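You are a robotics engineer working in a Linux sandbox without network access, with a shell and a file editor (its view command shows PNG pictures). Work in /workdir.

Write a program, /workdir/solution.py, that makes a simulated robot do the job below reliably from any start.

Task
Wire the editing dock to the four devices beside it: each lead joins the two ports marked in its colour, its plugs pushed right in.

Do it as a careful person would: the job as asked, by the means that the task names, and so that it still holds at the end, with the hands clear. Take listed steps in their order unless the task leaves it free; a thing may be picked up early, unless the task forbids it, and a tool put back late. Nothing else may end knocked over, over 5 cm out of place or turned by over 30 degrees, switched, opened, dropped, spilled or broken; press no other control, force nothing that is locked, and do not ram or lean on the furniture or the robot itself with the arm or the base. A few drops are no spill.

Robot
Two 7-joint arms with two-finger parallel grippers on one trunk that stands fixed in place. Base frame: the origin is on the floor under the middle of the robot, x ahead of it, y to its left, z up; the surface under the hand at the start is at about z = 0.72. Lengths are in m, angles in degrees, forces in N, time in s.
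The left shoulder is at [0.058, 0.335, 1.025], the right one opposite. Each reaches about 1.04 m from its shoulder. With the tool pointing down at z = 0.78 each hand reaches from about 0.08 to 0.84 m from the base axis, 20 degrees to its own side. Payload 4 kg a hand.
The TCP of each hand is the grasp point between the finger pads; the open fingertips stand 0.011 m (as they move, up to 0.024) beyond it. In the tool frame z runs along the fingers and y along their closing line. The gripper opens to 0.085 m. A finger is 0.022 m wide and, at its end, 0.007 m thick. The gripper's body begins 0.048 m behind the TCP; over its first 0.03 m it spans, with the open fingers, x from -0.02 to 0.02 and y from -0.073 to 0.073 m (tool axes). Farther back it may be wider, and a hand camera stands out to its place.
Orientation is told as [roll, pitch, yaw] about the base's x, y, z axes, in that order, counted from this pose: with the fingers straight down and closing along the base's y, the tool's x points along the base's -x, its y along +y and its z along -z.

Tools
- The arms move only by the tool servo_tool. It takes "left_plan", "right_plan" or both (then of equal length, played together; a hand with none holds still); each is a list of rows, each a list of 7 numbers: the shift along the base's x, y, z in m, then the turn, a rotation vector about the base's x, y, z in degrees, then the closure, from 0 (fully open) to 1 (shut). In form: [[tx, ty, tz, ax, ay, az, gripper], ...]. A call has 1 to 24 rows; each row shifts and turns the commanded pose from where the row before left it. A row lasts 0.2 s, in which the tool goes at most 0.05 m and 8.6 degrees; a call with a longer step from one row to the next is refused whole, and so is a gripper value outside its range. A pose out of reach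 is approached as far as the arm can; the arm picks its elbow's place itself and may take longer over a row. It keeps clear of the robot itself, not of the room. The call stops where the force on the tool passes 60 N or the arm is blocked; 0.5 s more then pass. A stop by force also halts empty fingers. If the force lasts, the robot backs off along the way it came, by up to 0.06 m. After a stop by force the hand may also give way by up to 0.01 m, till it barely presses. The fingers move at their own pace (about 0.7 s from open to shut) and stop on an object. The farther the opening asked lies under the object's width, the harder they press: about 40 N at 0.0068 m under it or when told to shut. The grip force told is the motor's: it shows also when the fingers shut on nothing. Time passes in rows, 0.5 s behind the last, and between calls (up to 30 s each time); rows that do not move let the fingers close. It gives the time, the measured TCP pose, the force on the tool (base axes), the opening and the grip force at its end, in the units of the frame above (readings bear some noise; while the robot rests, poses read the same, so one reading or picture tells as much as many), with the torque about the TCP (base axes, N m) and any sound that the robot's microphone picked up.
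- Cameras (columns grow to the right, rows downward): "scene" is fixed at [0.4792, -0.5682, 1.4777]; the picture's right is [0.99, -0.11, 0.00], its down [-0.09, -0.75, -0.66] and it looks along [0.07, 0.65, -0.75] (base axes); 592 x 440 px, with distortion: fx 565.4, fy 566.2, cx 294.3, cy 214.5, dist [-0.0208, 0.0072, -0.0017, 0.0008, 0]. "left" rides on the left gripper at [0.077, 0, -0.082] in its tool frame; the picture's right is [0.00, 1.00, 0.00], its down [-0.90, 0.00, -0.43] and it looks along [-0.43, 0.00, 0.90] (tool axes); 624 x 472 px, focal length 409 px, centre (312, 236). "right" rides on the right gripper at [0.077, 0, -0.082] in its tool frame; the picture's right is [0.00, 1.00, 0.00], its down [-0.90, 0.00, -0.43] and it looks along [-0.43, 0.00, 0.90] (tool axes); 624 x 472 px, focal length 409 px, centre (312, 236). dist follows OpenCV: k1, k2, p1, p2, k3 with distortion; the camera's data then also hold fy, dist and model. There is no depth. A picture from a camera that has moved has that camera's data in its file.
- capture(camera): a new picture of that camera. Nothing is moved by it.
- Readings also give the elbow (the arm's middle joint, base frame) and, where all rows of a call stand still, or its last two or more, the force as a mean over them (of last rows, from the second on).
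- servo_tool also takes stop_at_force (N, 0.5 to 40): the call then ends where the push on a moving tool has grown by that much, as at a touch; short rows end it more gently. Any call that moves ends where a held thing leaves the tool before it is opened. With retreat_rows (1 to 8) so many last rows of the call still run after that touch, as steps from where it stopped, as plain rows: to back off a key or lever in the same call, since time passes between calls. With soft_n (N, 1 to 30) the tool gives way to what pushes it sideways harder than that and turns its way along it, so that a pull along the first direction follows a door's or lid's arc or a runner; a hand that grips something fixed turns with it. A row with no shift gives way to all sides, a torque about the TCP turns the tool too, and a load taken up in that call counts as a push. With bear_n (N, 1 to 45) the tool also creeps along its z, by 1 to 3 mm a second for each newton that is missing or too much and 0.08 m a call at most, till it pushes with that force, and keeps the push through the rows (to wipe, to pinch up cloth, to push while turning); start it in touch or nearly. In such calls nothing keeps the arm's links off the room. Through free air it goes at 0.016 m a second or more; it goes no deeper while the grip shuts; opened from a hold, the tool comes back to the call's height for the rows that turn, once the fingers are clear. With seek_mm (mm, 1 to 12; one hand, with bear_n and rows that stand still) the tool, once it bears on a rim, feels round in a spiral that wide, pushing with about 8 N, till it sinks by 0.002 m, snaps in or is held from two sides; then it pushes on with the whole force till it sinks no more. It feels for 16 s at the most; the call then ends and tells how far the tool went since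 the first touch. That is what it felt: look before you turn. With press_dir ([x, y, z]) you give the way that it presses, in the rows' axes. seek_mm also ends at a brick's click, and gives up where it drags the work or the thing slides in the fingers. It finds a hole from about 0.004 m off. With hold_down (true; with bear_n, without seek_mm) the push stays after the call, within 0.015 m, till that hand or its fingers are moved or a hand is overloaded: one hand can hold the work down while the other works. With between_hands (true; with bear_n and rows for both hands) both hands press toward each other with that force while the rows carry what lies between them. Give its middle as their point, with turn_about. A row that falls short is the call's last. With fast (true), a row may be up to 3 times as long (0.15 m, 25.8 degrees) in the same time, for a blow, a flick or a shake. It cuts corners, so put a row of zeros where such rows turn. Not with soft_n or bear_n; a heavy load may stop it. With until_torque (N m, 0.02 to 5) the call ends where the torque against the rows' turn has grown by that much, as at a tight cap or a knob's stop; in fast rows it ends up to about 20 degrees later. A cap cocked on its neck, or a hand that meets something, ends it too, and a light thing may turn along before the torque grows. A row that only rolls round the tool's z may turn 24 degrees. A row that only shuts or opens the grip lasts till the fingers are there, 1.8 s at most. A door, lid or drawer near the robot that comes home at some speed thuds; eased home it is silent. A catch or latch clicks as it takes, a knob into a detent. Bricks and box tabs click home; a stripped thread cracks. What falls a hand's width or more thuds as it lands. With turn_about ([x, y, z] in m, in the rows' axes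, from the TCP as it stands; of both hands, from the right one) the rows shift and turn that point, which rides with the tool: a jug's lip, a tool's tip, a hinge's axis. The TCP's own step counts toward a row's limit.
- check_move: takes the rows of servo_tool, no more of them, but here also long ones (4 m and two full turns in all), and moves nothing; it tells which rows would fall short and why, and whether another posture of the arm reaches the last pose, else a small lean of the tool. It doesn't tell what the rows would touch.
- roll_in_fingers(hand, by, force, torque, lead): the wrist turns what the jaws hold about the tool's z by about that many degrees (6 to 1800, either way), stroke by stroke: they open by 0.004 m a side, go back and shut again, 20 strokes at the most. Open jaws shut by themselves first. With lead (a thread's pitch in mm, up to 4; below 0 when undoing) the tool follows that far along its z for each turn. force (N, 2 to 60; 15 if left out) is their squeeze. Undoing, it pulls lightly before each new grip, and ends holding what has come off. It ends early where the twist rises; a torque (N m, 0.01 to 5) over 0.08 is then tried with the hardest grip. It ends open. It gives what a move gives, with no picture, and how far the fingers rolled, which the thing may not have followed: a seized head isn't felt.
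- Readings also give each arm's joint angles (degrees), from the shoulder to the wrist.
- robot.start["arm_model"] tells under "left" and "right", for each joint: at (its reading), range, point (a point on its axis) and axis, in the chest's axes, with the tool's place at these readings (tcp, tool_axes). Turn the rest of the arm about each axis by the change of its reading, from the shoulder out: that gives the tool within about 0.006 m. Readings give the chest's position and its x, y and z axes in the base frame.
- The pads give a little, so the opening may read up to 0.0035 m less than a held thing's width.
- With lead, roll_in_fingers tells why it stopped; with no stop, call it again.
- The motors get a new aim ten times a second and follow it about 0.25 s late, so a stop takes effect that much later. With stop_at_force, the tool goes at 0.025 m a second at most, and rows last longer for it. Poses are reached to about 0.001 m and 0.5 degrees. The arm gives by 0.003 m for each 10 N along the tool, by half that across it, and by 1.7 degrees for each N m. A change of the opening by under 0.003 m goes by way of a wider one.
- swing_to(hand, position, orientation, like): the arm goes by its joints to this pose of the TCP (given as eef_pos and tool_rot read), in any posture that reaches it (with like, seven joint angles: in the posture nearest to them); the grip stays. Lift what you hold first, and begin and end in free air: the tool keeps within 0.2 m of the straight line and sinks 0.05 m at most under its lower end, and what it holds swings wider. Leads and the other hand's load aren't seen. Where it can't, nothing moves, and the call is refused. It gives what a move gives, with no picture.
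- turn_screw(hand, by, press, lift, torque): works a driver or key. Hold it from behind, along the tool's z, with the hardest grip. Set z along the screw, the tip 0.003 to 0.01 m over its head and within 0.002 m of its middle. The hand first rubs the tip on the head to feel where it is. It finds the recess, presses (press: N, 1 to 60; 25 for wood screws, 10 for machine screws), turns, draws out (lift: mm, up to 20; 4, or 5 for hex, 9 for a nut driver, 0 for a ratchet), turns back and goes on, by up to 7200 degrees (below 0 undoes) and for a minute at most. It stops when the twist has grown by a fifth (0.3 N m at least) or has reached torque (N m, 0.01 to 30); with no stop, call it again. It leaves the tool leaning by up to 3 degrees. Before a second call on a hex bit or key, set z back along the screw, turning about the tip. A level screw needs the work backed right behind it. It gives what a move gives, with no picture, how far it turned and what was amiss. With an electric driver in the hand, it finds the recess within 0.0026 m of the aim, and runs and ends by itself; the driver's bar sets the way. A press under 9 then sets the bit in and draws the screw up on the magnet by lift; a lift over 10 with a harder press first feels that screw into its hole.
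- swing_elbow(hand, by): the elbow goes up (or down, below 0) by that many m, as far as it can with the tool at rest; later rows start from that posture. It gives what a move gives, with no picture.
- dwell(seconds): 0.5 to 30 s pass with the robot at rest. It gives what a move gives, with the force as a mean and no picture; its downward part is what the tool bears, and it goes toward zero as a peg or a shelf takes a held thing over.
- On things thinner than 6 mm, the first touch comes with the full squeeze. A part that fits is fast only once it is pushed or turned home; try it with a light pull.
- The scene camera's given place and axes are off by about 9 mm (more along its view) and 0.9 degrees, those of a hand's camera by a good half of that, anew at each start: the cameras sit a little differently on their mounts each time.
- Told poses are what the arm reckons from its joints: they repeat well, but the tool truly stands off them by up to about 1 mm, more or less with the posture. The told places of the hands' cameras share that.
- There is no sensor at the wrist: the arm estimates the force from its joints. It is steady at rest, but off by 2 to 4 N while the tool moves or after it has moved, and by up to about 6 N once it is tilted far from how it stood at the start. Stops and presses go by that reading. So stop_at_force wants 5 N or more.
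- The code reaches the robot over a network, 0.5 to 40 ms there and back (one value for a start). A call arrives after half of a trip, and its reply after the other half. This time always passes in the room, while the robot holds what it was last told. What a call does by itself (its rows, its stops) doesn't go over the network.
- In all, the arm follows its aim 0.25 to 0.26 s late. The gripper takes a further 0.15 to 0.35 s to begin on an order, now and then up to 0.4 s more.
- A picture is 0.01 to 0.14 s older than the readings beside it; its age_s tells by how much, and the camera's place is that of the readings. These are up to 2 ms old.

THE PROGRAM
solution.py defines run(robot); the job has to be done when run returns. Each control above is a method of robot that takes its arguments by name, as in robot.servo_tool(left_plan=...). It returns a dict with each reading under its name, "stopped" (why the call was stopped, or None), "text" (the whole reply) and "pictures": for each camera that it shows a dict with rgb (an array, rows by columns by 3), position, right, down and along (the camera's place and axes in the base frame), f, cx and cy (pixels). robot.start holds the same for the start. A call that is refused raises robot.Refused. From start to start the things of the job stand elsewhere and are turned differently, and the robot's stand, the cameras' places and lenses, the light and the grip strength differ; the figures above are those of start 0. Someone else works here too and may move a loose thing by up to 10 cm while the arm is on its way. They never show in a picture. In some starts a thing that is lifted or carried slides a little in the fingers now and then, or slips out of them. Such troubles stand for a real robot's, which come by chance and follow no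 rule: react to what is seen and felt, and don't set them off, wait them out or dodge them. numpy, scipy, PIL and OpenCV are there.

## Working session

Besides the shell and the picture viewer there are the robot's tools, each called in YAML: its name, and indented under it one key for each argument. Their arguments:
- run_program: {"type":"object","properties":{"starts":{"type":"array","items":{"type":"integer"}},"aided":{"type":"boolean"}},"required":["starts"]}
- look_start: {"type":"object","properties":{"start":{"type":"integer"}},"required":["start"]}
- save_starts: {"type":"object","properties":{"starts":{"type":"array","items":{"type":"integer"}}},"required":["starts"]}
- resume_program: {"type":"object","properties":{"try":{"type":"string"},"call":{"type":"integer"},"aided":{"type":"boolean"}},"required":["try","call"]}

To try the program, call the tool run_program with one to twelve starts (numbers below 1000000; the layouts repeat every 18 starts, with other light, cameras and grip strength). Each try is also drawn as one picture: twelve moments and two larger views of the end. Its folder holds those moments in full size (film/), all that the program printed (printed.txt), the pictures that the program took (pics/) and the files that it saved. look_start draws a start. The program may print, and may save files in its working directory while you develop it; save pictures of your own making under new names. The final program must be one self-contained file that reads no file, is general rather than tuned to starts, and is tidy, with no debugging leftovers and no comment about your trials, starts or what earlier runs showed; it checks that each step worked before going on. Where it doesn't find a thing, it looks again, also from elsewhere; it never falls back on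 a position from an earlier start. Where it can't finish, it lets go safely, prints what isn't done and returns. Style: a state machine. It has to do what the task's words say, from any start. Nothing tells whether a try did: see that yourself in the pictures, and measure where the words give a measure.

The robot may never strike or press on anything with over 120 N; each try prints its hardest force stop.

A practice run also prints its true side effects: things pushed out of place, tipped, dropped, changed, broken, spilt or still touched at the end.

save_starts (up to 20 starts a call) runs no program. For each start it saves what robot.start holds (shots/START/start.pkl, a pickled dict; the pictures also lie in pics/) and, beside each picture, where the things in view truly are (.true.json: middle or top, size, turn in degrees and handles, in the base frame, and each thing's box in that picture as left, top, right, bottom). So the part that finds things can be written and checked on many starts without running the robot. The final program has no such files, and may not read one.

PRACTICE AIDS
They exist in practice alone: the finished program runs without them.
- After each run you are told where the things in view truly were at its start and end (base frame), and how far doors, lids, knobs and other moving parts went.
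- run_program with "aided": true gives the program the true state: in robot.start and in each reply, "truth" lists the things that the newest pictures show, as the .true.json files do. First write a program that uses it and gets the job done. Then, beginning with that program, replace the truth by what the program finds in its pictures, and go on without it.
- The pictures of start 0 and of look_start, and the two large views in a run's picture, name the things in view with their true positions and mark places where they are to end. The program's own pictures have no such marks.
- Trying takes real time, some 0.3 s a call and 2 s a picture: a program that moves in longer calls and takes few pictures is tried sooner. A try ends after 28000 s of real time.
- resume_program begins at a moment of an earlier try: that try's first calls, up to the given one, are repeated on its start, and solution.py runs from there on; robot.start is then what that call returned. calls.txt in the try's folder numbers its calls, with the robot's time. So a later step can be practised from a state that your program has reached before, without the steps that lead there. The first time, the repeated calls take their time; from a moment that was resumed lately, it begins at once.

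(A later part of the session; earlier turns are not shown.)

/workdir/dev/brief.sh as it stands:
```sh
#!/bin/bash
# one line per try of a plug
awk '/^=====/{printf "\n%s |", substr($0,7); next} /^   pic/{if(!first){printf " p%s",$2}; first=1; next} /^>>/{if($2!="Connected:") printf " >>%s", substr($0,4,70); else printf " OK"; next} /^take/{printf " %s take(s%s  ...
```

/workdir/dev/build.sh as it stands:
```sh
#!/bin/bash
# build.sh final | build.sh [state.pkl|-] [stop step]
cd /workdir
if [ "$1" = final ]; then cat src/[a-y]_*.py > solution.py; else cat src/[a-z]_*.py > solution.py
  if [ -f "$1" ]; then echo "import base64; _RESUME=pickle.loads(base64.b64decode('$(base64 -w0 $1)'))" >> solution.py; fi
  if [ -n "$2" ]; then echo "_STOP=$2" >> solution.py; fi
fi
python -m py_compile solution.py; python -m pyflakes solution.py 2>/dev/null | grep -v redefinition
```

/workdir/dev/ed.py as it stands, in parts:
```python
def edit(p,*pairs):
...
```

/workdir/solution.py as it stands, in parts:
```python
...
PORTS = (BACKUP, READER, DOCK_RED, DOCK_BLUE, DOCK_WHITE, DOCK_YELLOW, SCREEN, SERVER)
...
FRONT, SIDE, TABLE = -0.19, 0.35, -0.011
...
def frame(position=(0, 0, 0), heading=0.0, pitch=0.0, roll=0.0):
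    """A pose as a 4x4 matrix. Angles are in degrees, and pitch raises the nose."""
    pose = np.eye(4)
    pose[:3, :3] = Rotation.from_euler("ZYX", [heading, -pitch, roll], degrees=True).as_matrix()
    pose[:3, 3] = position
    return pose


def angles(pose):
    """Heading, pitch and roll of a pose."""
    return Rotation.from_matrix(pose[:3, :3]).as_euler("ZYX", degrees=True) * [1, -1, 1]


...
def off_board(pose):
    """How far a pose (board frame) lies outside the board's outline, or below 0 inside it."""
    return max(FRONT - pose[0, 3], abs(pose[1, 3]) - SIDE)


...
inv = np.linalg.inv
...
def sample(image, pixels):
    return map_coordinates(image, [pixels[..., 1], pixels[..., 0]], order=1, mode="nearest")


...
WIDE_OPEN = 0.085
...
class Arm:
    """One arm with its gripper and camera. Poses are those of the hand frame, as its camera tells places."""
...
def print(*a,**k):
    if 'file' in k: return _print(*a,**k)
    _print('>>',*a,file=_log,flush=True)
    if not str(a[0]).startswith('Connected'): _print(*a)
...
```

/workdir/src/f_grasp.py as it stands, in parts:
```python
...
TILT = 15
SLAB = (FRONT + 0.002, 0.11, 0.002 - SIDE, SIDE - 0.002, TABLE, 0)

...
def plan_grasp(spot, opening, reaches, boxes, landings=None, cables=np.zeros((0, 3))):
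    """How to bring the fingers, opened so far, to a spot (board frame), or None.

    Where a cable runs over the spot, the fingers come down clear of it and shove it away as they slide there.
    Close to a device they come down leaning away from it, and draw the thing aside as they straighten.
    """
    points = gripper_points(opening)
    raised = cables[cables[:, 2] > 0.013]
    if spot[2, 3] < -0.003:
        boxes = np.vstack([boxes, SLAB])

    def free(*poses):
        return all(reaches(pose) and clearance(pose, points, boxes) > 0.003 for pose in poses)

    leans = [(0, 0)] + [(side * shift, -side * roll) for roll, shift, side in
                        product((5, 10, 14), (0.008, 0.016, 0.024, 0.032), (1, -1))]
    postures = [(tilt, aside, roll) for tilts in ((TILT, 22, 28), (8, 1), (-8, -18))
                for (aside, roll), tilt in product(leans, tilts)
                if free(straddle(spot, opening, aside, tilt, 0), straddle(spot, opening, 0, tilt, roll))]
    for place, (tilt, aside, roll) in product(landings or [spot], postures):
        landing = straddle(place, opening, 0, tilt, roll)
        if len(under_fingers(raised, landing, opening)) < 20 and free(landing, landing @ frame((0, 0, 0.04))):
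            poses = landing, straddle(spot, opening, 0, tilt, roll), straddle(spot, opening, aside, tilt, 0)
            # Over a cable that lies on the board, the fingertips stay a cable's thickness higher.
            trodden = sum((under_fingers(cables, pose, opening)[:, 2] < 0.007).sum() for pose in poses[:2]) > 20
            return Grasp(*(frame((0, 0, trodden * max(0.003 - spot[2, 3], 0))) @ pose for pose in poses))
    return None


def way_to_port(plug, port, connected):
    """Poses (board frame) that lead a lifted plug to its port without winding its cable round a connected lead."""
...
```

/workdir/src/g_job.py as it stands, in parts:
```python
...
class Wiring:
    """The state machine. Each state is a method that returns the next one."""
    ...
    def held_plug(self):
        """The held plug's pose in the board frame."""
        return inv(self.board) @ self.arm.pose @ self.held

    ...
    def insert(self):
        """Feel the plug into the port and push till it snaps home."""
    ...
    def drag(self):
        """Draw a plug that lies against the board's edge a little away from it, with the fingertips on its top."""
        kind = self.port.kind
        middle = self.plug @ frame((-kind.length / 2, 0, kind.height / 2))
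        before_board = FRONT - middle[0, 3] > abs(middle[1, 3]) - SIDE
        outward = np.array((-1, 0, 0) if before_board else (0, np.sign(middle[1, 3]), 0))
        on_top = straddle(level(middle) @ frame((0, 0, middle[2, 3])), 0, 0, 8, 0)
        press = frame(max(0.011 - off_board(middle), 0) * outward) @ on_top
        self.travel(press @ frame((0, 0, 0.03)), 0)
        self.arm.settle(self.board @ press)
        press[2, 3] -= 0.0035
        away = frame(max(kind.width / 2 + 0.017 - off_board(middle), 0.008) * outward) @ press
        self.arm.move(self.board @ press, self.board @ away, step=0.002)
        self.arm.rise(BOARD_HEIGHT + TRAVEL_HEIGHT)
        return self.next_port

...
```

```bash
cd /workdir; cat src/d_plug.py; cat dev/ed.py dev/odd.sh; ls runs | tail -20
```

```text
# ---------------------------------------------------------------- finding plugs and cables

class Plan:
    """A view redrawn as a plan of a part of the board, one millimetre to the pixel."""

    STEP = 0.001

    def __init__(self, view, board, height, centre, reach, boxes):
        self.corner = np.asarray(centre[:2]) - reach
        self.board, self.height = board, height
        count = int(2 * reach / self.STEP)
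        grid = np.mgrid[:count, :count].transpose(1, 2, 0) * self.STEP + self.corner
        pixels = view.project(apply(board, np.dstack([grid, np.full((count, count), height)])))
        hidden = np.zeros(view.rgb.shape[:2], np.uint8)
        for box in boxes.reshape(-1, 3, 2):
            corners = view.project(apply(board, list(product(*box))))
            cv2.fillConvexPoly(hidden, cv2.convexHull(np.clip(corners, -5000, 5000).astype(np.int32)), 1)
        self.valid = view.shows(pixels) & (sample(hidden, pixels) == 0) & (grid[..., 0] < 0)
        self.rgb = cv2.remap(view.rgb, pixels.astype(np.float32), None, cv2.INTER_LINEAR)

    def mask(self, colour):
        """How surely each pixel shows a lead of this colour, from 0 to 1."""
        if not self.valid.any():
            return np.zeros(self.valid.shape, np.float32)
        if colour != "white":
            return (tint(self.rgb, colour) * self.valid).astype(np.float32)
        palest = self.rgb.min(2)
        filled = np.where(self.valid, palest, np.median(palest[self.valid]))
        ground = cv2.medianBlur(filled.astype(np.uint8), 55)
        neutral = palest > 0.68 * self.rgb.max(2)
        return np.clip((palest / (ground + 3.0) - 1.2) / 0.3, 0, 1).astype(np.float32) * (neutral & self.valid)

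    def bridged(self, colour):
        """The colour's mask, carried on under the cables that cross it."""
        mask = self.mask(colour)
        others = np.max([self.mask(other) for other in COLOURS if other != colour], 0)
        covered = cv2.dilate(others, disc(5))
        return np.maximum(mask, np.minimum(cv2.morphologyEx(mask, cv2.MORPH_CLOSE, disc(13)), covered))

    def at(self, image, points):
        """The image's values at points given in the base frame."""
        cells = (apply(inv(self.board), points)[..., :2] - self.corner) / self.STEP
        return sample(image, cells[..., ::-1]) * ((cells >= 0) & (cells < len(image))).all(-1)

    def pose(self, cell, heading):
        return self.board @ frame((*(self.corner + np.array(cell) * self.STEP), self.height), heading)


def plug_stencil(kind, heading):
    """Weights that add up to about 1 over a plug's mask: body and cable sleeve for, surroundings against."""
    x, y = np.mgrid[-32:33, -32:33] * Plan.STEP
    cos, sin = np.cos(np.radians(heading)), np.sin(np.radians(heading))
    along, across = x * cos + y * sin, abs(y * cos - x * sin)
    front, side = kind.length / 2, kind.width / 2
    body = (abs(along) < front - 0.001) & (across < side - 0.001)
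    sleeve = (along < -front - 0.002) & (along > -front - 0.016) & (across < 0.002)
    flanks = (abs(along) < front + 0.008) & (across > side + 0.003) & (across < side + 0.008)
    shoulders = (abs(along) > front + 0.004) & (abs(along) < front + 0.009) & (across > 0.0055) & (across < side + 0.003)
    beyond = (along > front + 0.004) & (along < front + 0.016) & (across < 0.002)
    parts = ((body, 0.85), (sleeve, 0.15), (flanks, -0.6), (shoulders, -0.25), (beyond, -0.1))
    return sum(part * weight / part.sum() for part, weight in parts).astype(np.float32)


def spot_plugs(plan, colour, kind):
    """Rough poses of the plugs of this colour that lie in the plan, the surest first."""
    mask = plan.bridged(colour)
    headings = np.arange(-180, 180, 7.5)
    scores = np.array([cv2.filter2D(mask, -1, plug_stencil(kind, heading), borderType=cv2.BORDER_CONSTANT)
                       for heading in headings])
    thick = cv2.morphologyEx(mask, cv2.MORPH_OPEN, disc(9))
    best, found = scores.max(0) * (cv2.blur(thick, (15, 15)) > 0.35), []
    while best.max() > 0.45:
        cell = np.unravel_index(best.argmax(), best.shape)
        middle = plan.pose(cell, headings[scores[:, cell[0], cell[1]].argmax()])
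        found.append(middle @ frame((kind.length / 2, 0, 0)))
        cv2.circle(best, (int(cell[1]), int(cell[0])), 22, 0, -1)
    return found


def trace_cable(plan, colour, start):
    """Poses (base frame) 5 mm apart along a cable, from a pose that lies on it and points along it."""
    mask = cv2.GaussianBlur(plan.bridged(colour), (0, 0), 1.5)
    ahead = np.outer(np.arange(0.003, 0.05, 0.002), (1, 0, 0))
    poses = [start]
    while len(poses) < 30:
        options = [poses[-1] @ frame(heading=turn) for turn in range(-30, 31, 3)]
        scores = [np.average(plan.at(mask, apply(option, ahead)), weights=np.exp(-ahead[:, 0] / 0.02)) for option in options]
        if max(scores) < 0.08:
            break
        poses.append(options[int(np.argmax(scores))] @ frame((0.005, 0, 0)))
    return poses


def cable_behind(plan, plug, port):
    """How much more cable shows behind a plug than before it, from 1 down to -1 for a pose that is back to front."""
    line = np.array(list(product(np.arange(0.004, 0.03, 0.001), (-0.001, 0, 0.001), [0])))
    mask = plan.bridged(port.colour)
    return plan.at(mask, apply(plug, -line - (port.kind.length, 0, 0))).mean() - plan.at(mask, apply(plug, line)).mean()


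def spot_cables(views, board, centre, own_colour, boxes):
    """Points (board frame) near a place at which the views agree in showing a cable of another colour."""
    points = []
    for height in np.arange(0.003, 0.035, 0.003):
        plans = [Plan(view, board, height, centre, 0.08, boxes) for view in views]
        seen = np.sum([plan.valid for plan in plans], 0) >= min(len(views), 2)
        for colour in set(COLOURS) - {own_colour}:
            cells = np.argwhere(seen & np.all([(plan.mask(colour) > 0.6) | ~plan.valid for plan in plans], 0))
            points.append(np.c_[plans[0].corner + cells * Plan.STEP, np.full(len(cells), height)])
    return np.vstack(points)


def box_outline(eye, middle, size, radius):
    """Points on the outline of a rounded box seen from eye, with their edge and outward directions."""
    half, rows = np.array(size) / 2 - radius, []
    for axis, signs in product(range(3), product((-1, 1), repeat=2)):
        along = np.eye(3)[axis]
        faces = np.roll(np.eye(3), -axis, 0)[1:] * np.array(signs)[:, None]
        edge = middle + faces.sum(0) * half
        if np.prod(faces @ (eye - edge)) < 0:
            outward = unit(np.cross(along, eye - edge))
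            outward *= np.sign(outward @ faces.sum(0))
            for part in np.linspace(-0.9, 0.9, 2 + int(half[axis] / 0.0009)):
                rows.append((edge + part * half * along + radius * outward, along, outward))
    return np.array(rows)


def plug_outline(view, plug, kind):
    """The outlines of a plug's body and of its metal tip, as far as this view sees them."""
    eye = apply(inv(plug), view.pose[:3, 3])
    middle, size = np.array([-kind.length / 2, 0, 0]), np.array([kind.length, kind.width, kind.height])
    body = box_outline(eye, middle, size, EDGE_RADIUS)
    sleeve = np.outer(np.linspace(-kind.length, -kind.length - RELIEF - 0.005, 12), (1, 0, 0))
    gaps = np.linalg.norm(np.cross(sleeve[:, None] - eye, unit(body[:, 0] - eye)), axis=2).min(0)
    tip = box_outline(eye, np.array([kind.tip / 2, 0, 0]), (kind.tip, kind.tip_width, kind.tip_height), 0.0004)
    rays = tip[:, None, 0] + unit(eye - tip[:, None, 0]) * np.linspace(0, 0.03, 31)[:, None]
    covered = (abs(rays - middle) < size / 2 + 0.0002).all(2).any(1)
    return body[gaps > 0.004], tip[~covered]


class Outline:
    """One part of a plug's outline in one view, and the image in which it shows best."""

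    def __init__(self, view, plug, rows, colour):
        self.view, self.points = view, rows[:, 0]
        self.image, self.signed = view.channel(colour), colour != "white"
        self.flank = (abs(rows[:, 2, 1]) > 0.7) & self.signed
        along, outward = rows[:, 1] @ plug[:3, :3].T, rows[:, 2] @ plug[:3, :3].T
        self.pixels, self.normals = image_normals(view, apply(plug, self.points), along, outward)

    def contrast(self, fall):
        return fall if self.signed else np.maximum(fall, -0.8 * fall)

    def scores(self, poses, blur):
        """For each pose, roughly how many of the points have an edge under them."""
        pixels = self.view.project(np.einsum("nij,kj->nki", poses[:, :3, :3], self.points) + poses[:, None, :3, 3])
        fall = sample(self.image, pixels - blur * self.normals) - sample(self.image, pixels + blur * self.normals)
        return np.tanh(self.contrast(fall) / 15).sum(1)

    def snap(self, reach):
        """Move the pixels onto the nearest edges in the image."""
        offsets = np.arange(-reach, reach + 0.1, 0.5)
        distance, strength = peaks(self.contrast(slopes(self.image, self.pixels, self.normals, offsets)), offsets)
        self.found = self.view.inside(self.pixels) & (strength > 2) & (abs(distance) < reach - 0.5)
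        self.pixels = self.pixels + distance[:, None] * self.normals

    def misses(self, plug, shading):
        """How far the pose puts the points from their edges. Shade makes flanks look a little narrow."""
        offset = ((self.view.project(apply(plug, self.points)) - self.pixels) * self.normals).sum(1)
        return (offset - shading * self.flank)[self.found]


def fit_plug(views, plug, colour, kind, spread):
    """Fit a plug's pose to its outline in the views.

    spread tells how far off the given pose may be: three shifts (m), then roll, pitch and heading (degrees).
    Returns the pose and the share of the body's outline that was seen where the pose puts it.
    """
    spread = np.r_[spread[:3], np.radians(spread[3:])]
    middle = frame((-kind.length / 2, 0, 0))

    def pose_of(steps):
        return plug @ middle @ nudge(steps[:6] * spread) @ inv(middle)

    def outlines(pose):
        parts = [(view, *plug_outline(view, pose, kind)) for view in views]
        return ([Outline(view, pose, body, colour) for view, body, _ in parts],
                [Outline(view, pose, tip, "white") for view, _, tip in parts if len(tip)])

    steps, draws = np.zeros(7), np.random.default_rng(0)
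    bodies, tips = outlines(plug)
    count = sum(len(body.points) for body in bodies)
    for width, blur in ((1.0, 3.0), (0.4, 2.0), (0.2, 1.5)):
        trials = np.vstack([steps, steps + width * np.c_[draws.standard_normal((500, 6)), np.zeros(500)]])
        poses = np.array([pose_of(trial) for trial in trials])
        scores = sum(part.scores(poses, blur) for part in bodies + tips) / count
        steps = trials[(scores - 0.006 * (trials ** 2).sum(1)).argmax()]

    for reach in (4, 3, 3):
        bodies, tips = outlines(pose_of(steps))
        for part in bodies + tips:
            part.snap(reach)

        def costs(trial):
            pose = pose_of(trial)
            return np.r_[np.concatenate([weight * np.arcsinh(part.misses(pose, 1.5 * trial[6]) / 0.5)
                                         for parts, weight in ((bodies, 1), (tips, 0.5)) for part in parts]), 2.5 * trial]

        steps = least_squares(costs, steps).x
    pose = pose_of(steps)
    seen = sum((abs(body.misses(pose, np.clip(1.5 * steps[6], 0, 1.2))) < 1).sum() for body in bodies)
    return pose, float(seen / sum(len(body.points) for body in bodies))


def fit_lying_plug(view, rough, colour, kind):
    """Fit a spotted plug. One that is partly hidden is spotted a little off, so it gets further tries."""
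    fits = []
    for ahead in (0, 0.004, -0.004):
        fits.append(fit_plug([view], rough @ frame((ahead, 0, 0)), colour, kind, (0.003, 0.002, 0.001, 3, 3, 6)))
        if fits[-1][1] > 0.7:
            break
    return max(fits, key=lambda fit: fit[1])


def fit_held_plug(view, plug, colour, kind):
    """Fit a plug between the fingers: where the grasp put it or, if it clearly is not there, farther off."""
    near = fit_plug([view], plug, colour, kind, (0.004, 0.0007, 0.0008, 3, 2.5, 1))
    if near[1] > 0.5:
        return near
    far = fit_plug([view], plug, colour, kind, (0.006, 0.002, 0.002, 3, 8, 2))
    return far if far[1] > near[1] + 0.2 else near


def swung_plug(view, hand, held, colour, kind):
    """The pose in the hand of a coloured plug that has clearly swung up or down between the pads, or None.

    A swing leaves the flanks where they are, so only the edges that run across the plug are looked at.
    """
    pads, swings, slides = frame((0.006, 0, 0.008)), np.arange(-20, 46, 5), np.linspace(-0.003, 0.003, 33)
    poses, scores = [pads @ frame(pitch=swing) @ inv(pads) @ held for swing in swings], []
    for pose in poses:
        slid = np.array([hand @ frame((slide, 0, slide)) @ pose for slide in slides])
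        body, tip = (rows[abs(rows[:, 1, 1]) > 0.9] for rows in plug_outline(view, hand @ pose, kind))
        rear = body[:, 0, 0] < -kind.length / 2
        edges = ((body[rear], colour, 1), (body[~rear], colour, 1), (tip[tip[:, 0, 0] > kind.tip / 2], "white", 0.6))
        score = sum(weight * Outline(view, hand @ pose, rows, shade).scores(slid, 2) / len(rows)
                    for rows, shade, weight in edges if len(rows))
        scores.append((score - 0.2 * (slides / slides[-1]) ** 2).max())
    unmoved, swung = (np.where(among, scores, -np.inf) for among in (abs(swings) <= 5, abs(swings) >= 20))
    return poses[swung.argmax()] if swung.max() > unmoved.max() + 0.25 else None
def edit(p,*pairs):
    s=open(p).read()
    for a,b in pairs:
        if isinstance(a,tuple):
            i=s.index(a[0]); j=s.index(a[1],i); s=s[:i]+b+s[j:]
        else:
            assert s.count(a)==1,(p,a,s.count(a)); s=s.replace(a,b)
    open(p,'w').write(s)
#!/bin/bash
# only the tries that were not plain
for d in "$@"; do echo "## $d"; bash dev/brief.sh $d 260 | grep -v -E "try 1 \| p[0-9]+ (left|right) take\([^)]*\)( OK)?( inspect >>All four.*)?$" | grep -v -E "^( p1)?$"; done
045_start8011
046_start8001
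047_start8009
048_start8009
049_start8001
050_start8001
051_start8009
052_start8010
052_start8012
052_start8013
052_start8014
052_start8015
052_start8016
052_start8017
052_start8018
052_start8019
052_start8020
052_start8021
052_start8022
053_start8013
```

```bash
cd /workdir; head -90 runs/053_start8013/log.txt | cut -c1-220; cat dev/caps.py; cat dev/exp_edge.py; cat dev/expb.sh
```

```text
next_port right t=539 c=370 
===== dock (blue) try 2
find_plug right t=539 c=370 
   pic 1 right
   board 5 rings [-0.5 -0.   0. ] [ 0. -0.  0.]
   fit blue USB-C 1 seen 0.51 at [-197.7 -289.3   -6.1] [-89.4  -0.   -0.2] moved [-2.7  0.3 -0.1] [ 0.6 -0.  -0.2] 
   fit blue USB-C 1 seen 0.51 at [-197.7 -289.4   -6.2] [-89.3  -0.   -0.2] moved [-6.6  0.3 -0.2] [ 0.7 -0.  -0.2] 
   fit blue USB-C 1 seen 0.51 at [-197.7 -289.2   -5.9] [-89.4   0.1  -0.1] moved [1.2 0.3 0.1] [ 0.6  0.1 -0.1] 
   fit blue USB-A 1 seen 0.47 at [-199.1 -289.3   -6.3] [-89.4  -0.5  -0.2] moved [-2.7 -1.1 -0.3] [ 0.6 -0.5 -0.2] 
   fit blue USB-A 1 seen 0.47 at [-199.1 -289.4   -6.5] [-89.4  -0.6  -0.3] moved [-6.6 -1.1 -0.5] [ 0.6 -0.6 -0.3] 
   fit blue USB-A 1 seen 0.47 at [-199.1 -289.2   -6.1] [-89.4  -0.4  -0.2] moved [ 1.2 -1.1 -0.1] [ 0.6 -0.4 -0.2] 
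   pic 2 right
   board 6 rings [ 0.9 -0.3  0. ] [ 0. -0.  0.]
   pic 3 left
   board 3 rings [-1.5 -0.3  0. ] [-0.1 -0.   0. ]
   pic 4 left
   board 3 rings [ 1.4  0.2 -0. ] [ 0.1 -0.   0. ]
   fit blue USB-C 1 seen 0.15 at [-199.6 -289.2   -6. ] [-89.8   0.4  -0. ] moved [-2.8  0.4 -0. ] [ 0.2  0.4 -0. ] 
   fit blue USB-C 1 seen 0.15 at [-199.5 -289.4   -6.4] [-89.7   0.    0. ] moved [-6.6  0.5 -0.4] [0.3 0.  0. ] 
   fit blue USB-C 1 seen 0.15 at [-199.7 -288.8   -5.5] [-90.    1.2   0.1] moved [0.8 0.3 0.5] [0.  1.2 0.1] 
   fit blue USB-A 1 seen 1.00 at [-199.3 -289.    -6.6] [-88.3  -1.3   0.5] moved [-3.   0.7 -0.6] [ 1.7 -1.3  0.5] 
   fit blue USB-C 1 seen 0.20 at [-201.9 -250.7   -5.3] [95.6  0.3  0. ] moved [-10.6   0.4   0.7] [-1.9  0.3  0. ] 
   fit blue USB-C 1 seen 0.57 at [-204.6 -243.4   -5.7] [94.6  0.  -0.5] moved [-7.   2.1  0.3] [-2.9  0.  -0.5] 
   fit blue USB-C 1 seen 0.20 at [-201.7 -251.1   -5.6] [95.1  0.   0.1] moved [-7.   0.2  0.4] [-2.4  0.   0.1] 
   fit blue USB-A 1 seen 0.72 at [-200.6 -251.    -5.4] [91.6  0.  -0.5] moved [-11.   -0.9   0.6] [-5.9  0.  -0.5] 
approach left t=560 c=383 
   pic 5 right
   pic 6 right
   fit blue USB-A 2 seen 1.00 at [-199.  -289.    -6.4] [-88.4  -1.8  -0.4] moved [0.  0.4 0.1] [-0.1 -0.6 -0.9] 
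drag right t=572 c=390 
next_port right t=582 c=397 
===== dock (blue) try 3
find_plug right t=582 c=397 
   pic 7 right
   board 5 rings [-0.4  0.3  0. ] [-0. -0.  0.]
   pic 8 right
   board 6 rings [ 0.3 -0.1  0. ] [ 0.1 -0.   0. ]
   fit blue USB-C 1 seen 0.21 at [-205.5  179.4   -5.9] [101.6  -0.1   0. ] moved [2.4 5.5 0.1] [11.6 -0.1  0. ] 
   fit blue USB-C 1 seen 0.21 at [-203.4  180.1   -6.1] [96.7 -0.3  0.2] moved [-0.9  3.4 -0.1] [ 6.7 -0.3  0.2] 
   fit blue USB-C 1 seen 0.19 at [-201.7  174.4   -5.9] [92.8  0.1 -0. ] moved [1.4 1.7 0.1] [ 2.8  0.1 -0. ] 
   fit blue USB-A 1 seen 0.20 at [-205.3  179.5   -6. ] [97.3 -0.5  0.2] moved [2.5 5.3 0. ] [ 7.3 -0.5  0.2] 
   fit blue USB-A 1 seen 0.20 at [-205.5  180.9   -6.3] [98.  -0.9  0.2] moved [-0.1  5.5 -0.3] [ 8.  -0.9  0.2] 
   fit blue USB-A 1 seen 0.20 at [-201.2  172.2   -6. ] [79.8 -0.   0.4] moved [-0.8  1.2 -0. ] [-10.2  -0.    0.4] 
   pic 9 left
   board 3 rings [-1.1 -0.5  0. ] [-0.2 -0.   0. ]
   pic 10 left
   board 3 rings [ 1.2  0.3 -0. ] [ 0.1 -0.   0. ]
   fit blue USB-C 1 seen 0.15 at [-211.5 -289.    -5.9] [-91.7   0.8   0.1] moved [-3.  -0.5  0.1] [-1.7  0.8  0.1] 
   fit blue USB-C 1 seen 0.15 at [-211.4 -289.4   -6.4] [-91.5  -0.1  -0. ] moved [-6.6 -0.4 -0.4] [-1.5 -0.1 -0. ] 
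   fit blue USB-C 1 seen 0.15 at [-211.6 -288.8   -5.6] [-91.9   1.2   0.1] moved [ 0.8 -0.6  0.4] [-1.9  1.2  0.1] 
   fit blue USB-A 1 seen 1.00 at [-211.2 -289.    -6.6] [-90.4  -1.3   0.5] moved [-3.  -0.2 -0.6] [-0.4 -1.3  0.5] 
   fit blue USB-C 1 seen 0.15 at [-212.4 -249.7   -5.4] [93.3  0.3  0.1] moved [-9.6 -0.3  0.6] [-4.2  0.3  0.1] 
   fit blue USB-C 1 seen 0.53 at [-215.6 -241.    -5.8] [94.8  0.  -0.9] moved [-4.6  1.7  0.2] [-2.7  0.  -0.9] 
   fit blue USB-C 1 seen 0.17 at [-212.4 -250.2   -5.6] [93.3  0.1  0.2] moved [-6.2 -0.2  0.4] [-4.2  0.1  0.2] 
   fit blue USB-A 1 seen 0.54 at [-211.3 -249.2   -5.5] [89.8 -0.2 -0.7] moved [-9.4 -1.5  0.5] [-7.7 -0.2 -0.7] 
   fit blue USB-A 1 seen 0.36 at [-217.7 -242.    -5.9] [103.5  -0.3  -1.3] moved [-5.4  4.   0.1] [ 6.  -0.3 -1.3] 
   fit blue USB-A 1 seen 0.61 at [-211.  -250.4   -5.6] [89.3  0.2 -0.4] moved [-6.6 -1.5  0.4] [-8.2  0.2 -0.4] 
approach left t=603 c=410 
   pic 11 right
   pic 12 right
   fit blue USB-A 2 seen 1.00 at [-210.6 -288.9   -6.5] [-90.3  -1.4  -0.4] moved [-0.1  0.6  0.1] [ 0.  -0.1 -0.9] 
tug right t=615 c=417 
sweep right t=615 c=417 
>> The plug for the dock (blue) lies where the hand has no room.
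next_port right t=615 c=417 
===== dock (blue) try 4
find_plug right t=615 c=417 
   pic 13 right
   board 5 rings [-0.3  0.5  0. ] [ 0.1 -0.   0. ]
   pic 14 right
   board 6 rings [ 0.3 -0.3  0. ] [ 0.1 -0.   0. ]
   pic 15 left
   board 3 rings [-1.3 -0.2  0. ] [-0.2 -0.   0. ]
   pic 16 left
   board 3 rings [ 1.1 -0.  -0. ] [ 0.1 -0.   0. ]
   fit blue USB-C 1 seen 0.15 at [-211.7 -288.6   -6.1] [-91.6   0.3  -0. ] moved [-2.4 -0.7 -0.1] [-1.6  0.3 -0. ] 
   fit blue USB-C 1 seen 0.15 at [-211.6 -288.8   -6.4] [-91.6  -0.   -0. ] moved [-6.2 -0.6 -0.4] [-1.6 -0.  -0. ] 
   fit blue USB-C 1 seen 0.15 at [-211.7 -288.3   -5.7] [-91.6   0.6  -0. ] moved [ 1.3 -0.7  0.3] [-1.6  0.6 -0. ] 
   fit blue USB-A 1 seen 1.00 at [-211.4 -288.4   -6.6] [-90.4  -1.3   0.6] moved [-2.6 -0.4 -0.6] [-0.4 -1.3  0.6] 
approach left t=638 c=431 
   pic 17 right
   pic 18 right
   fit blue USB-A 2 seen 1.00 at [-211.1 -288.7   -6.5] [-90.4  -1.   -0.1] moved [0.3 0.4 0.1] [ 0.   0.2 -0.7] 
take right t=650 c=438 slide 23 aside -8 tilt -18 roll 14 [ -46  -68 -150]
carry right t=661 c=444 w 0.0172 held [17.1 -0.   4.8] [-0.  16.8  0.1] dev [22.4  0.7 10.8] [ 0.1  0.2 -0.3]
aim right t=666 c=446  [-72 -89 -68]
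   pic 19 right
   board 0 rings [ 0. -0.  0.] [-0. -0.  0.]
   board 0 rings [ 0. -0.  0.] [-0. -0.  0.]
   pic 20 right
exec(open('/workdir/dev/use.py').read())
d=sys.argv[1]; ims=[]
for n in sys.argv[2:]:
    r=pickle.load(open('%s/cap_%03d.pkl'%(d,int(n)),'rb')); c=list(r['pictures'])[0]
    im=cv2.resize(r['pictures'][c]['rgb'][...,::-1],(468,354),interpolation=cv2.INTER_AREA); im=np.clip((im/255.)**0.7*255,0,255).astype('uint8'); cv2.putText(im,'%s %s %s'%(n,c,r['tag']),(10,25),0,0.6,(0,255,255),2); ims.append(im)
sheet(ims,3)

# ---- experiment: plugs that are left standing on edge
_edged=set()
_aim=Wiring.aim
def _aim2(self):
    port=self.port
    if port in (DOCK_WHITE,SERVER,BACKUP) and port not in _edged:
        _edged.add(port); self.face_port()
        for roll in ((65,) if port is SERVER else (-65,) if port is BACKUP else (65,-65)):
            pose=frame((-0.13,port.y,0.028),0,0,roll)@inv(self.held)
            if self.in_reach(pose):
                print('INJECT edge',roll); self.arm.move(self.hand_for(frame((-0.13,port.y,0.04))),self.board@pose,step=0.02,turn=5)
                self.held=None; self.arm.grip(self.arm.opening+0.02); self.arm.move(self.arm.pose@frame((0,0,0.04)))
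                self.arm.move(self.board@frame((-0.15,port.y,0.15),0,10),step=0.02,turn=5); return self.let_go
    return _aim(self)
_aim2.__name__='aim'
Wiring.aim=_aim2
#!/bin/bash
# expb.sh rundir call "way expression"
cd /workdir; bash dev/build.sh $1/state_$2.pkl; cat dev/exp_blue.py >> solution.py
echo "def _WAY(plug,port):
    x,y=plug[:2,3]; side=-1
    return $3" >> solution.py
```

```bash
cd /workdir; ls runs/052_start8013 | grep -v -E "^(cap_|state_)"; ls runs/052_start8013/film; python dev/caps.py runs/053_start8013 1 2 3 4 5 6; cat shots/0/pics/*scene*.true.json 2>/dev/null | head -c 2500; ls shots | head -30
```

```text
calls.txt
film
film.png
log.txt
pics
printed.txt
solution.py
00_0s.png
01_56s.png
02_101s.png
03_147s.png
04_240s.png
05_332s.png
06_512s.png
07_705s.png
08_868s.png
09_1014s.png
10_1252s.png
11_1431s.png
{"time_s": 0.0, "things": [{"name": "red lead", "centre": [0.64, 0.059, 0.733], "corners": [[0.651, -0.139, 0.736], [0.651, -0.139, 0.736], [0.629, 0.256, 0.735], [0.629, 0.256, 0.735]], "top_z": 0.736, "box": [329, 131, 384, 304]}, {"name": "red plug", "centre": [0.652, -0.162, 0.736], "size": [0.017, 0.01, 0.049], "yaw": -177.0, "tilt": 90, "foot_top_z": [0.731, 0.741], "box": [380, 303, 396, 334]}, {"name": "red plug", "centre": [0.628, 0.277, 0.735], "size": [0.014, 0.009, 0.044], "yaw": 3.0, "tilt": 90, "foot_top_z": [0.731, 0.74], "box": [323, 117, 332, 133]}, {"name": "blue lead", "centre": [0.568, 0.055, 0.733], "corners": [[0.579, -0.143, 0.736], [0.579, -0.143, 0.736], [0.557, 0.252, 0.735], [0.557, 0.252, 0.735]], "top_z": 0.736, "box": [304, 193, 337, 312]}, {"name": "blue plug", "centre": [0.58, -0.165, 0.736], "size": [0.017, 0.01, 0.049], "yaw": -177.0, "tilt": 90, "foot_top_z": [0.731, 0.741], "box": [333, 311, 348, 341]},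 {"name": "blue plug", "centre": [0.556, 0.273, 0.735], "size": [0.014, 0.009, 0.044], "yaw": 3.0, "tilt": 90, "foot_top_z": [0.731, 0.74]}, {"name": "white lead", "centre": [0.679, 0.0, 0.734], "corners": [[0.69, -0.195, 0.736], [0.69, -0.195, 0.736], [0.669, 0.194, 0.736], [0.669, 0.194, 0.736]], "top_z": 0.736, "box": [355, 151, 419, 334]}, {"name": "white plug", "centre": [0.667, 0.218, 0.736], "size": [0.021, 0.011, 0.051], "yaw": 3.0, "tilt": 90, "foot_top_z": [0.731, 0.742], "box": [346, 133, 360, 153]}, {"name": "white plug", "centre": [0.691, -0.219, 0.736], "size": [0.021, 0.011, 0.051], "yaw": -177.0, "tilt": 90, "foot_top_z": [0.731, 0.742], "box": [413, 333, 434, 368]}, {"name": "yellow lead", "centre": [0.607, -0.004, 0.734], "corners": [[0.618, -0.203, 0.737], [0.618, -0.203, 0.737], [0.597, 0.194, 0.737], [0.597, 0.194, 0.737]], "top_z": 0.737, "box": [326, 200, 371, 344]}, {"name": "yellow plug", "centre": [0.595, 0.218, 0.737], "size": [0.015, 0.013, 0.051], "yaw": 3.0, "tilt": 90, "foot_top_z": [0.731, 0.744]}, {"name": "yellow plug", "centre": [0.62, -0.226, 0.737], "size": [0.015, 0.013, 0.051], "yaw": -177.0, "tilt": 90, "foot_top_z": [0.731, 0.744], "box": [367, 344, 384, 379]}, {"name": "dock board", "centre": [0.684, 0.03, 0.788], "size": [0.7, 0.3, 0.136], "yaw": -87.0, "tilt": 0, "foot_top_z": [0.72, 0.856], "box": [295, 69, 558, 443]}]}0
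1
10
11
12
13
14
15
16
17
2
3
4
5
6
7
8
9
```

View /workdir/view/a.png

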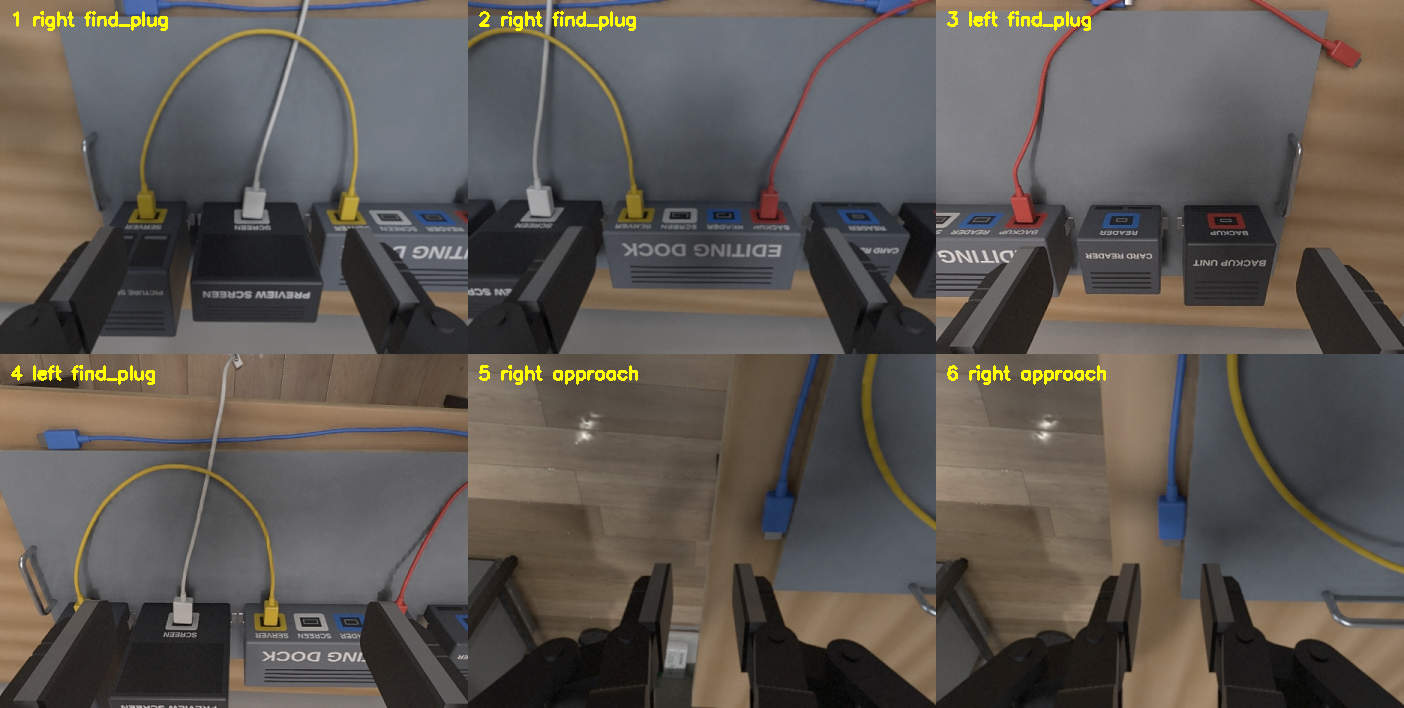

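```bash
cd /workdir; ls -d runs/034* runs/040* | tr '\n' ' '; for d in runs/034* runs/040*; do echo "## $d"; grep -E "INJECT|Not done|All four" $d/printed.txt | tr '\n' ';' | cut -c1-300; echo; done; tail -30 $(ls -d runs/034* | head -1)/solution.py; cat dev/brief.sh; grep -h -i -E "slid in|swung|missed" runs/04[2-5]*/printed.txt runs/052*/printed.txt | sort | uniq -c
```

```text
runs/034_start5005 runs/034_start5009 runs/034_start5010 runs/034_start5014 runs/040_start5010 runs/040_start5011 runs/040_start5012 ## runs/034_start5005
INJECT 40;INJECT -20;INJECT 30;INJECT 45;INJECT 25;All four leads are connected.;

## runs/034_start5009
INJECT 30;INJECT 45;INJECT 45;INJECT 25;INJECT 35;INJECT 50;All four leads are connected.;

## runs/034_start5010
INJECT 40;INJECT -20;INJECT -20;INJECT 45;Not done: no plug in the card reader.;

## runs/034_start5014
INJECT 40;INJECT -20;INJECT -20;INJECT 45;INJECT 25;Not done: no plug in the card reader, dock (blue).;

## runs/040_start5010
INJECT edge -65;INJECT edge 65;INJECT edge -65;

## runs/040_start5011
INJECT edge -65;INJECT edge 65;INJECT edge -65;

## runs/040_start5012
INJECT edge -65;INJECT edge -65;

        orig=job.next_port
        def next_port():
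            if STEPS[_STOP] in job.done:
                for y in(-0.19,0.19):
                    pose=frame((-0.13,y,0.26),0,0); job.choose_arm(pose); job.travel(pose); job.arm.look()
                return None
            return orig()
        job.next_port=next_port
    job.run()

# ---- experiment: plugs that are held at a wrong tilt without the program knowing
_turned={}
_take=Wiring.take
_TURNS=[45,25,35,50,30,40,-20,30,45]
def _take2(self):
    k=STEPS.index(self.port); lie=False
    if self.port is not ASIDE and k not in _turned and self.port.colour!='white':
        turn=_TURNS[(k+int(abs(self.board[1,3])*1000))%9]
        opening=self.port.kind.width+FINGER_ROOM; spot=grasp_spot(self.plug,self.port.kind)
        pose=straddle(spot,opening,0,15-turn,0)
        if not (self.grasp.landing-self.grasp.final).any() and self.in_reach(pose) and clearance(pose,gripper_points(opening),self.boxes)>0.003:
            _turned[k]=turn; self.grasp=Grasp(pose,pose,pose); print('INJECT',turn); lie=True
            self.arm.move(self.arm.nearest_reachable(self.board@pose@frame((0,0,0.06))))
    nxt=_take(self)
    if lie and self.held is not None:
        self.arm.move(frame((0,0,0.04))@self.arm.pose)
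        self.held=frame((0.0175,0,self.port.kind.height/2-0.0095),0,-15)
    return nxt
_take2.__name__='take'
Wiring.take=_take2
#!/bin/bash
# one line per try of a plug
awk '/^=====/{printf "\n%s |", substr($0,7); next} /^   pic/{if(!first){printf " p%s",$2}; first=1; next} /^>>/{if($2!="Connected:") printf " >>%s", substr($0,4,70); else printf " OK"; next} /^take/{printf " %s take(s%s a%s t%s r%s)", $2,$6,$8,$10,$12; next} /^(set_down|press_home|recover|rock_home|back_off|inspect|tug|sweep|roll_over)/{printf " %s",$1} /^find_plug/{first=0}' $1/log.txt | cut -c1-${2:-230}; echo
     12 The fingers missed the plug for the backup unit.
      1 The fingers missed the plug for the card reader.
      7 The fingers missed the plug for the dock (blue).
      1 The plug for the picture server has swung in the fingers.
```

```bash
cd /workdir; grep -h -B3 "^let_go" runs/02[0-3]*/log.txt runs/04[2-5]*/log.txt runs/052*/log.txt 2>/dev/null | grep -E "^let_go" | awk '{print $6}' | sort | uniq -c | sort -k2 | head -30; for d in runs/04[2-5]* runs/052*; do n=$(grep -c -E "^let_go.* w 0.00[0-3]" $d/log.txt 2>/dev/null); [ "$n" != 0 ] && echo $d $n; done; cat src/b_view.py | head -110
```

```text
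     30 0.0000
      1 0.0027
      1 0.0029
      2 0.0032
      1 0.0152
      4 0.0166
      7 0.0167
     17 0.0168
      1 0.0169
      1 0.0170
      9 0.0171
     15 0.0172
      6 0.0173
runs/042_start6004 1
runs/043_start7001 8
runs/043_start7002 1
runs/045_start8002 1
runs/045_start8004 1
runs/052_start8013 18


# ---------------------------------------------------------------- pictures

class View:
    """A picture of a hand camera, with the camera's told pose and what is known to be wrong with it.

    errors holds the camera's shift and turn on its mount, then the offsets of the joints whose twists are given.
    """

    def __init__(self, picture, opening, twists, errors):
        self.focal = np.array([picture["f"], picture.get("fy", picture["f"])])
        self.centre = np.array([picture["cx"], picture["cy"]]) - 0.5
        rgb = picture["rgb"]
        if picture.get("dist") is not None:
            lens = np.array([[self.focal[0], 0, self.centre[0]], [0, self.focal[1], self.centre[1]], [0, 0, 1]])
            rgb = cv2.undistort(rgb, lens, np.array(picture["dist"], float))
        self.rgb = rgb.astype(np.float32)
        axes = np.array([picture["right"], picture["down"], picture["along"]]).T
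        self.told = np.eye(4)
        self.told[:3, :3] = Rotation.from_matrix(axes).as_matrix()
        self.told[:3, 3] = picture["position"]
        self.opening, self.twists, self.errors = opening, twists, errors
        self.pose = self.corrected(errors)
        self.channels = {}

    def corrected(self, errors):
        return nudge(errors[6:] @ self.twists) @ self.told @ nudge(errors[:6])

    def project(self, points, pose=None):
        """Pixels of points given in the base frame."""
        pose = self.pose if pose is None else pose
        local = (np.asarray(points) - pose[:3, 3]) @ pose[:3, :3]
        return local[..., :2] / np.maximum(local[..., 2:], 1e-3) * self.focal + self.centre

    def on_plane(self, pixels, height):
        """Where the rays through these pixels meet a level plane."""
        rays = np.c_[(pixels - self.centre) / self.focal, np.ones(len(pixels))] @ self.pose[:3, :3].T
        return self.pose[:3, 3] + rays * (height - self.pose[2, 3]) / np.minimum(rays[:, 2:], -1e-3)

    def inside(self, pixels, margin=4):
        size = np.array(self.rgb.shape[1::-1])
        return ((pixels >= margin) & (pixels < size - margin)).all(-1)

    def shows(self, pixels):
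        """Which pixels lie in the picture and are not hidden by the fingers."""
        across, down = np.moveaxis((pixels - self.centre) / self.focal, -1, 0)
        inner = self.opening / 2 / 0.135 - 0.02
        outer = self.opening / 2 / 0.10 + 0.16 + 1.8 * np.maximum(down - 0.27, 0)
        hidden = (down > 0.07 + self.opening) & (abs(across) > inner) & (abs(across) < outer)
        return self.inside(pixels) & ~hidden

    def channel(self, colour):
        """An image that is bright where the picture has this colour."""
        if colour not in self.channels:
            red, green, blue = cv2.split(self.rgb)
            self.channels[colour] = {"red": red - green, "blue": blue - red, "yellow": green - blue,
                                     "white": (red + green + blue) / 3}[colour]
        return self.channels[colour]


def tint(rgb, colour):
    """How surely each pixel is red, blue or yellow, from 0 to 1, whatever its brightness."""
    red, green, blue = cv2.split(np.log(cv2.GaussianBlur(rgb, (0, 0), 0.7) + 6))
    if colour == "red":
        level = np.minimum(red - green - 0.55, (red - green) - (green - blue) - 0.25)
    elif colour == "blue":
        level = blue - red - 0.48
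    else:
        level = np.minimum(green - blue - 0.72, (green - blue) - (red - green) - 0.45)
    return np.clip(0.5 + level / 0.3, 0, 1)


def disc(width):
    return cv2.getStructuringElement(cv2.MORPH_ELLIPSE, (width, width))


def sample(image, pixels):
    return map_coordinates(image, [pixels[..., 1], pixels[..., 0]], order=1, mode="nearest")


def image_normals(view, points, along, outward):
    """Pixels of points on edges, and the edges' outward normals in the picture."""
    pixels = view.project(points)
    tangent = unit(view.project(points + 1e-3 * along) - pixels)
    normals = np.stack([-tangent[:, 1], tangent[:, 0]], 1)
    side = ((view.project(points + 1e-3 * outward) - pixels) * normals).sum(1)
    return pixels, normals * np.where(side < 0, -1, 1)[:, None]


def slopes(image, pixels, normals, offsets):
    """How steeply the image falls along each normal, at half-pixel offsets from each pixel."""
    tangents = np.stack([-normals[:, 1], normals[:, 0]], 1)
    line = pixels[:, None] + offsets[None, :, None] * normals[:, None]
    profile = np.mean([sample(image, line + k * tangents[:, None]) for k in (-1, 0, 1)], 0)
    return -2 * gaussian_filter1d(profile, 1.6, axis=1, order=1)


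def peaks(values, offsets):
    """Place and height of each row's highest value, between the samples."""
    k = np.clip(values.argmax(1), 1, len(offsets) - 2)
    before, top, after = (values[np.arange(len(values)), k + step] for step in (-1, 0, 1))
    fraction = np.clip(0.5 * (before - after) / np.minimum(before - 2 * top + after, -1e-9), -1, 1)
    return offsets[k] + fraction * (offsets[1] - offsets[0]), top
```

```bash
cd /workdir; python - <<'E'
import sys; sys.path.insert(0,'dev')
from ed import edit
edit('src/f_grasp.py',
("SLAB = (FRONT + 0.002, 0.11, 0.002 - SIDE, SIDE - 0.002, TABLE, 0)","SLAB = (FRONT + 0.003, 0.11, 0.003 - SIDE, SIDE - 0.003, TABLE, 0)"),
("""    if spot[2, 3] < -0.003:
        boxes = np.vstack([boxes, SLAB])

""","""    leans = [(0, 0)]
    if spot[2, 3] < -0.003:
        boxes = np.vstack([boxes, SLAB])
    else:
        leans += [(side * shift, -side * roll) for roll, shift, side in product((5, 10, 14), (0.008, 0.016, 0.024, 0.032), (1, -1))]

"""),
("""    leans = [(0, 0)] + [(side * shift, -side * roll) for roll, shift, side in
                        product((5, 10, 14), (0.008, 0.016, 0.024, 0.032), (1, -1))]
""",""),
("trodden * max(0.003 - spot[2, 3], 0)","trodden * np.clip(0.003 - spot[2, 3], 0, 0.003)"))
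edit('src/g_job.py',("kind.width / 2 + 0.017 - off_board(middle)","kind.width / 2 + 0.022 - off_board(middle)"))
E
cat > dev/exp_drop.py <<'E'

# ---- experiment: the fingers let the plug fall somewhere along the carry
import random
_D={'rng':None,'left':None,'ports':None}
_NDROP=globals().get('_NDROP',3)
_play=Arm.play
def _play2(self,rows,**options):
    if _D['left'] is None or options: return _play(self,rows,**options)
    plan=[]
    for row in rows:
        c=self.closure
        if -4<_D['left']<=0: c=1-(_D['w']+0.012)/WIDE_OPEN
        _D['left']-=1; plan.append([*map(float,row),c])
    if _D['left']<=-4: _D['left']=None
    self.reading=self.robot.servo_tool(**{self.side+'_plan':plan})
    return self.reading['stopped']
Arm.play=_play2
_carry=Wiring.carry
def _carry2(self):
    if _D['rng'] is None:
        _D['rng']=random.Random(int(abs(self.board[1,3])*1e5)); _D['ports']=set(_D['rng'].sample(PORTS,_NDROP))
    port=self.port
    if port in _D['ports']:
        _D['ports'].remove(port)
        p=frame((0,0,0.035))@self.held_plug(); n=0
        for q in way_to_port(p,port,self.connected)+[frame((-0.085,port.y,0.048))]:
            d=inv(p)@q; n+=int(max(np.linalg.norm(d[:3,3])/0.022,abs(angles(d)[0])/6))+1; p=q
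        k=_D['rng'].randint(1,max(n-2,1)); _D['left']=k; _D['w']=self.arm.opening
        print('INJECT drop',port.name,'row',k,'of',n+3)
    return _carry(self)
_carry2.__name__='carry'
Wiring.carry=_carry2
_aim=Wiring.aim
def _aim2(self):
    nxt=_aim(self); _D['left']=None; return nxt
_aim2.__name__='aim'
Wiring.aim=_aim2
E
bash dev/build.sh runs/052_start8013/state_370.pkl 7; echo "MAX_TRIES=4" >> solution.py; python -m py_compile solution.py; tail -c 100 solution.py
```

```text
RwAAAAAAAAAAZV2UKEcAAAAAAAAAAEcAAAAAAAAAAEc/8AAAAAAAAGVldYwFY2FsbHOUTXIBdS4='))
_STOP=7
MAX_TRIES=4
```

resume_program:
  try: "052_start8013"
  call: 370

```text
start 8013: the program ran to its end; ended at 981 s after 274 calls; force stops 0; side effects: none; picture: runs/054_start8013/film.png
truly, at the start (base frame, m): red lead middle [0.634, 0.065, 0.733]; red plug middle [0.644, -0.155, 0.736], turned -177.0 degrees; red plug middle [0.624, 0.283, 0.735], turned 3.0 degrees; blue lead middle [0.562, 0.062, 0.733]; blue plug middle [0.572, -0.158, 0.736], turned -177.0 degrees; blue plug middle [0.552, 0.28, 0.735], turned 3.0 degrees; white lead middle [0.672, 0.006, 0.734]; white plug middle [0.663, 0.224, 0.736], turned 3.0 degrees; white plug middle [0.682, -0.212, 0.736], turned -177.0 degrees; yellow lead middle [0.601, 0.003, 0.734]; yellow plug middle [0.59, 0.225, 0.737], turned 3.0 degrees; yellow plug middle [0.611, -0.219, 0.737], turned -177.0 degrees; dock board middle [0.677, 0.036, 0.788], turned -87.0 degrees
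truly, at the end (base frame, m): red lead middle [0.551, 0.217, 0.737]; red plug middle [0.698, 0.108, 0.763], turned -89.0 degrees; blue lead middle [0.558, 0.066, 0.738]; blue plug middle [0.508, -0.141, 0.725], turned 180.0 degrees; blue plug middle [0.694, 0.205, 0.763], turned -87.0 degrees; white lead middle [0.527, -0.103, 0.694]; white plug middle [0.463, -0.085, 0.522], turned 34.0 degrees; white plug middle [0.708, -0.133, 0.763], turned -92.0 degrees; yellow lead middle [0.604, -0.14, 0.751]; yellow plug middle [0.708, -0.033, 0.763], turned -87.0 degrees; yellow plug middle [0.717, -0.245, 0.763], turned -87.0 degrees
The plug for the dock (blue) lies where the hand has no room.
take: stopped in row 8 (left hand): the force on the tool changed by as much as was asked; the commanded pose now lies on the row's line, as far along as the tool got
The plug has come loose from the dock (white).
No free plug was seen for the dock (white).
No free plug was seen for the dock (white).
No free plug was seen for the dock (white).
Not done: no plug in the backup unit, dock (blue), dock (white).
```

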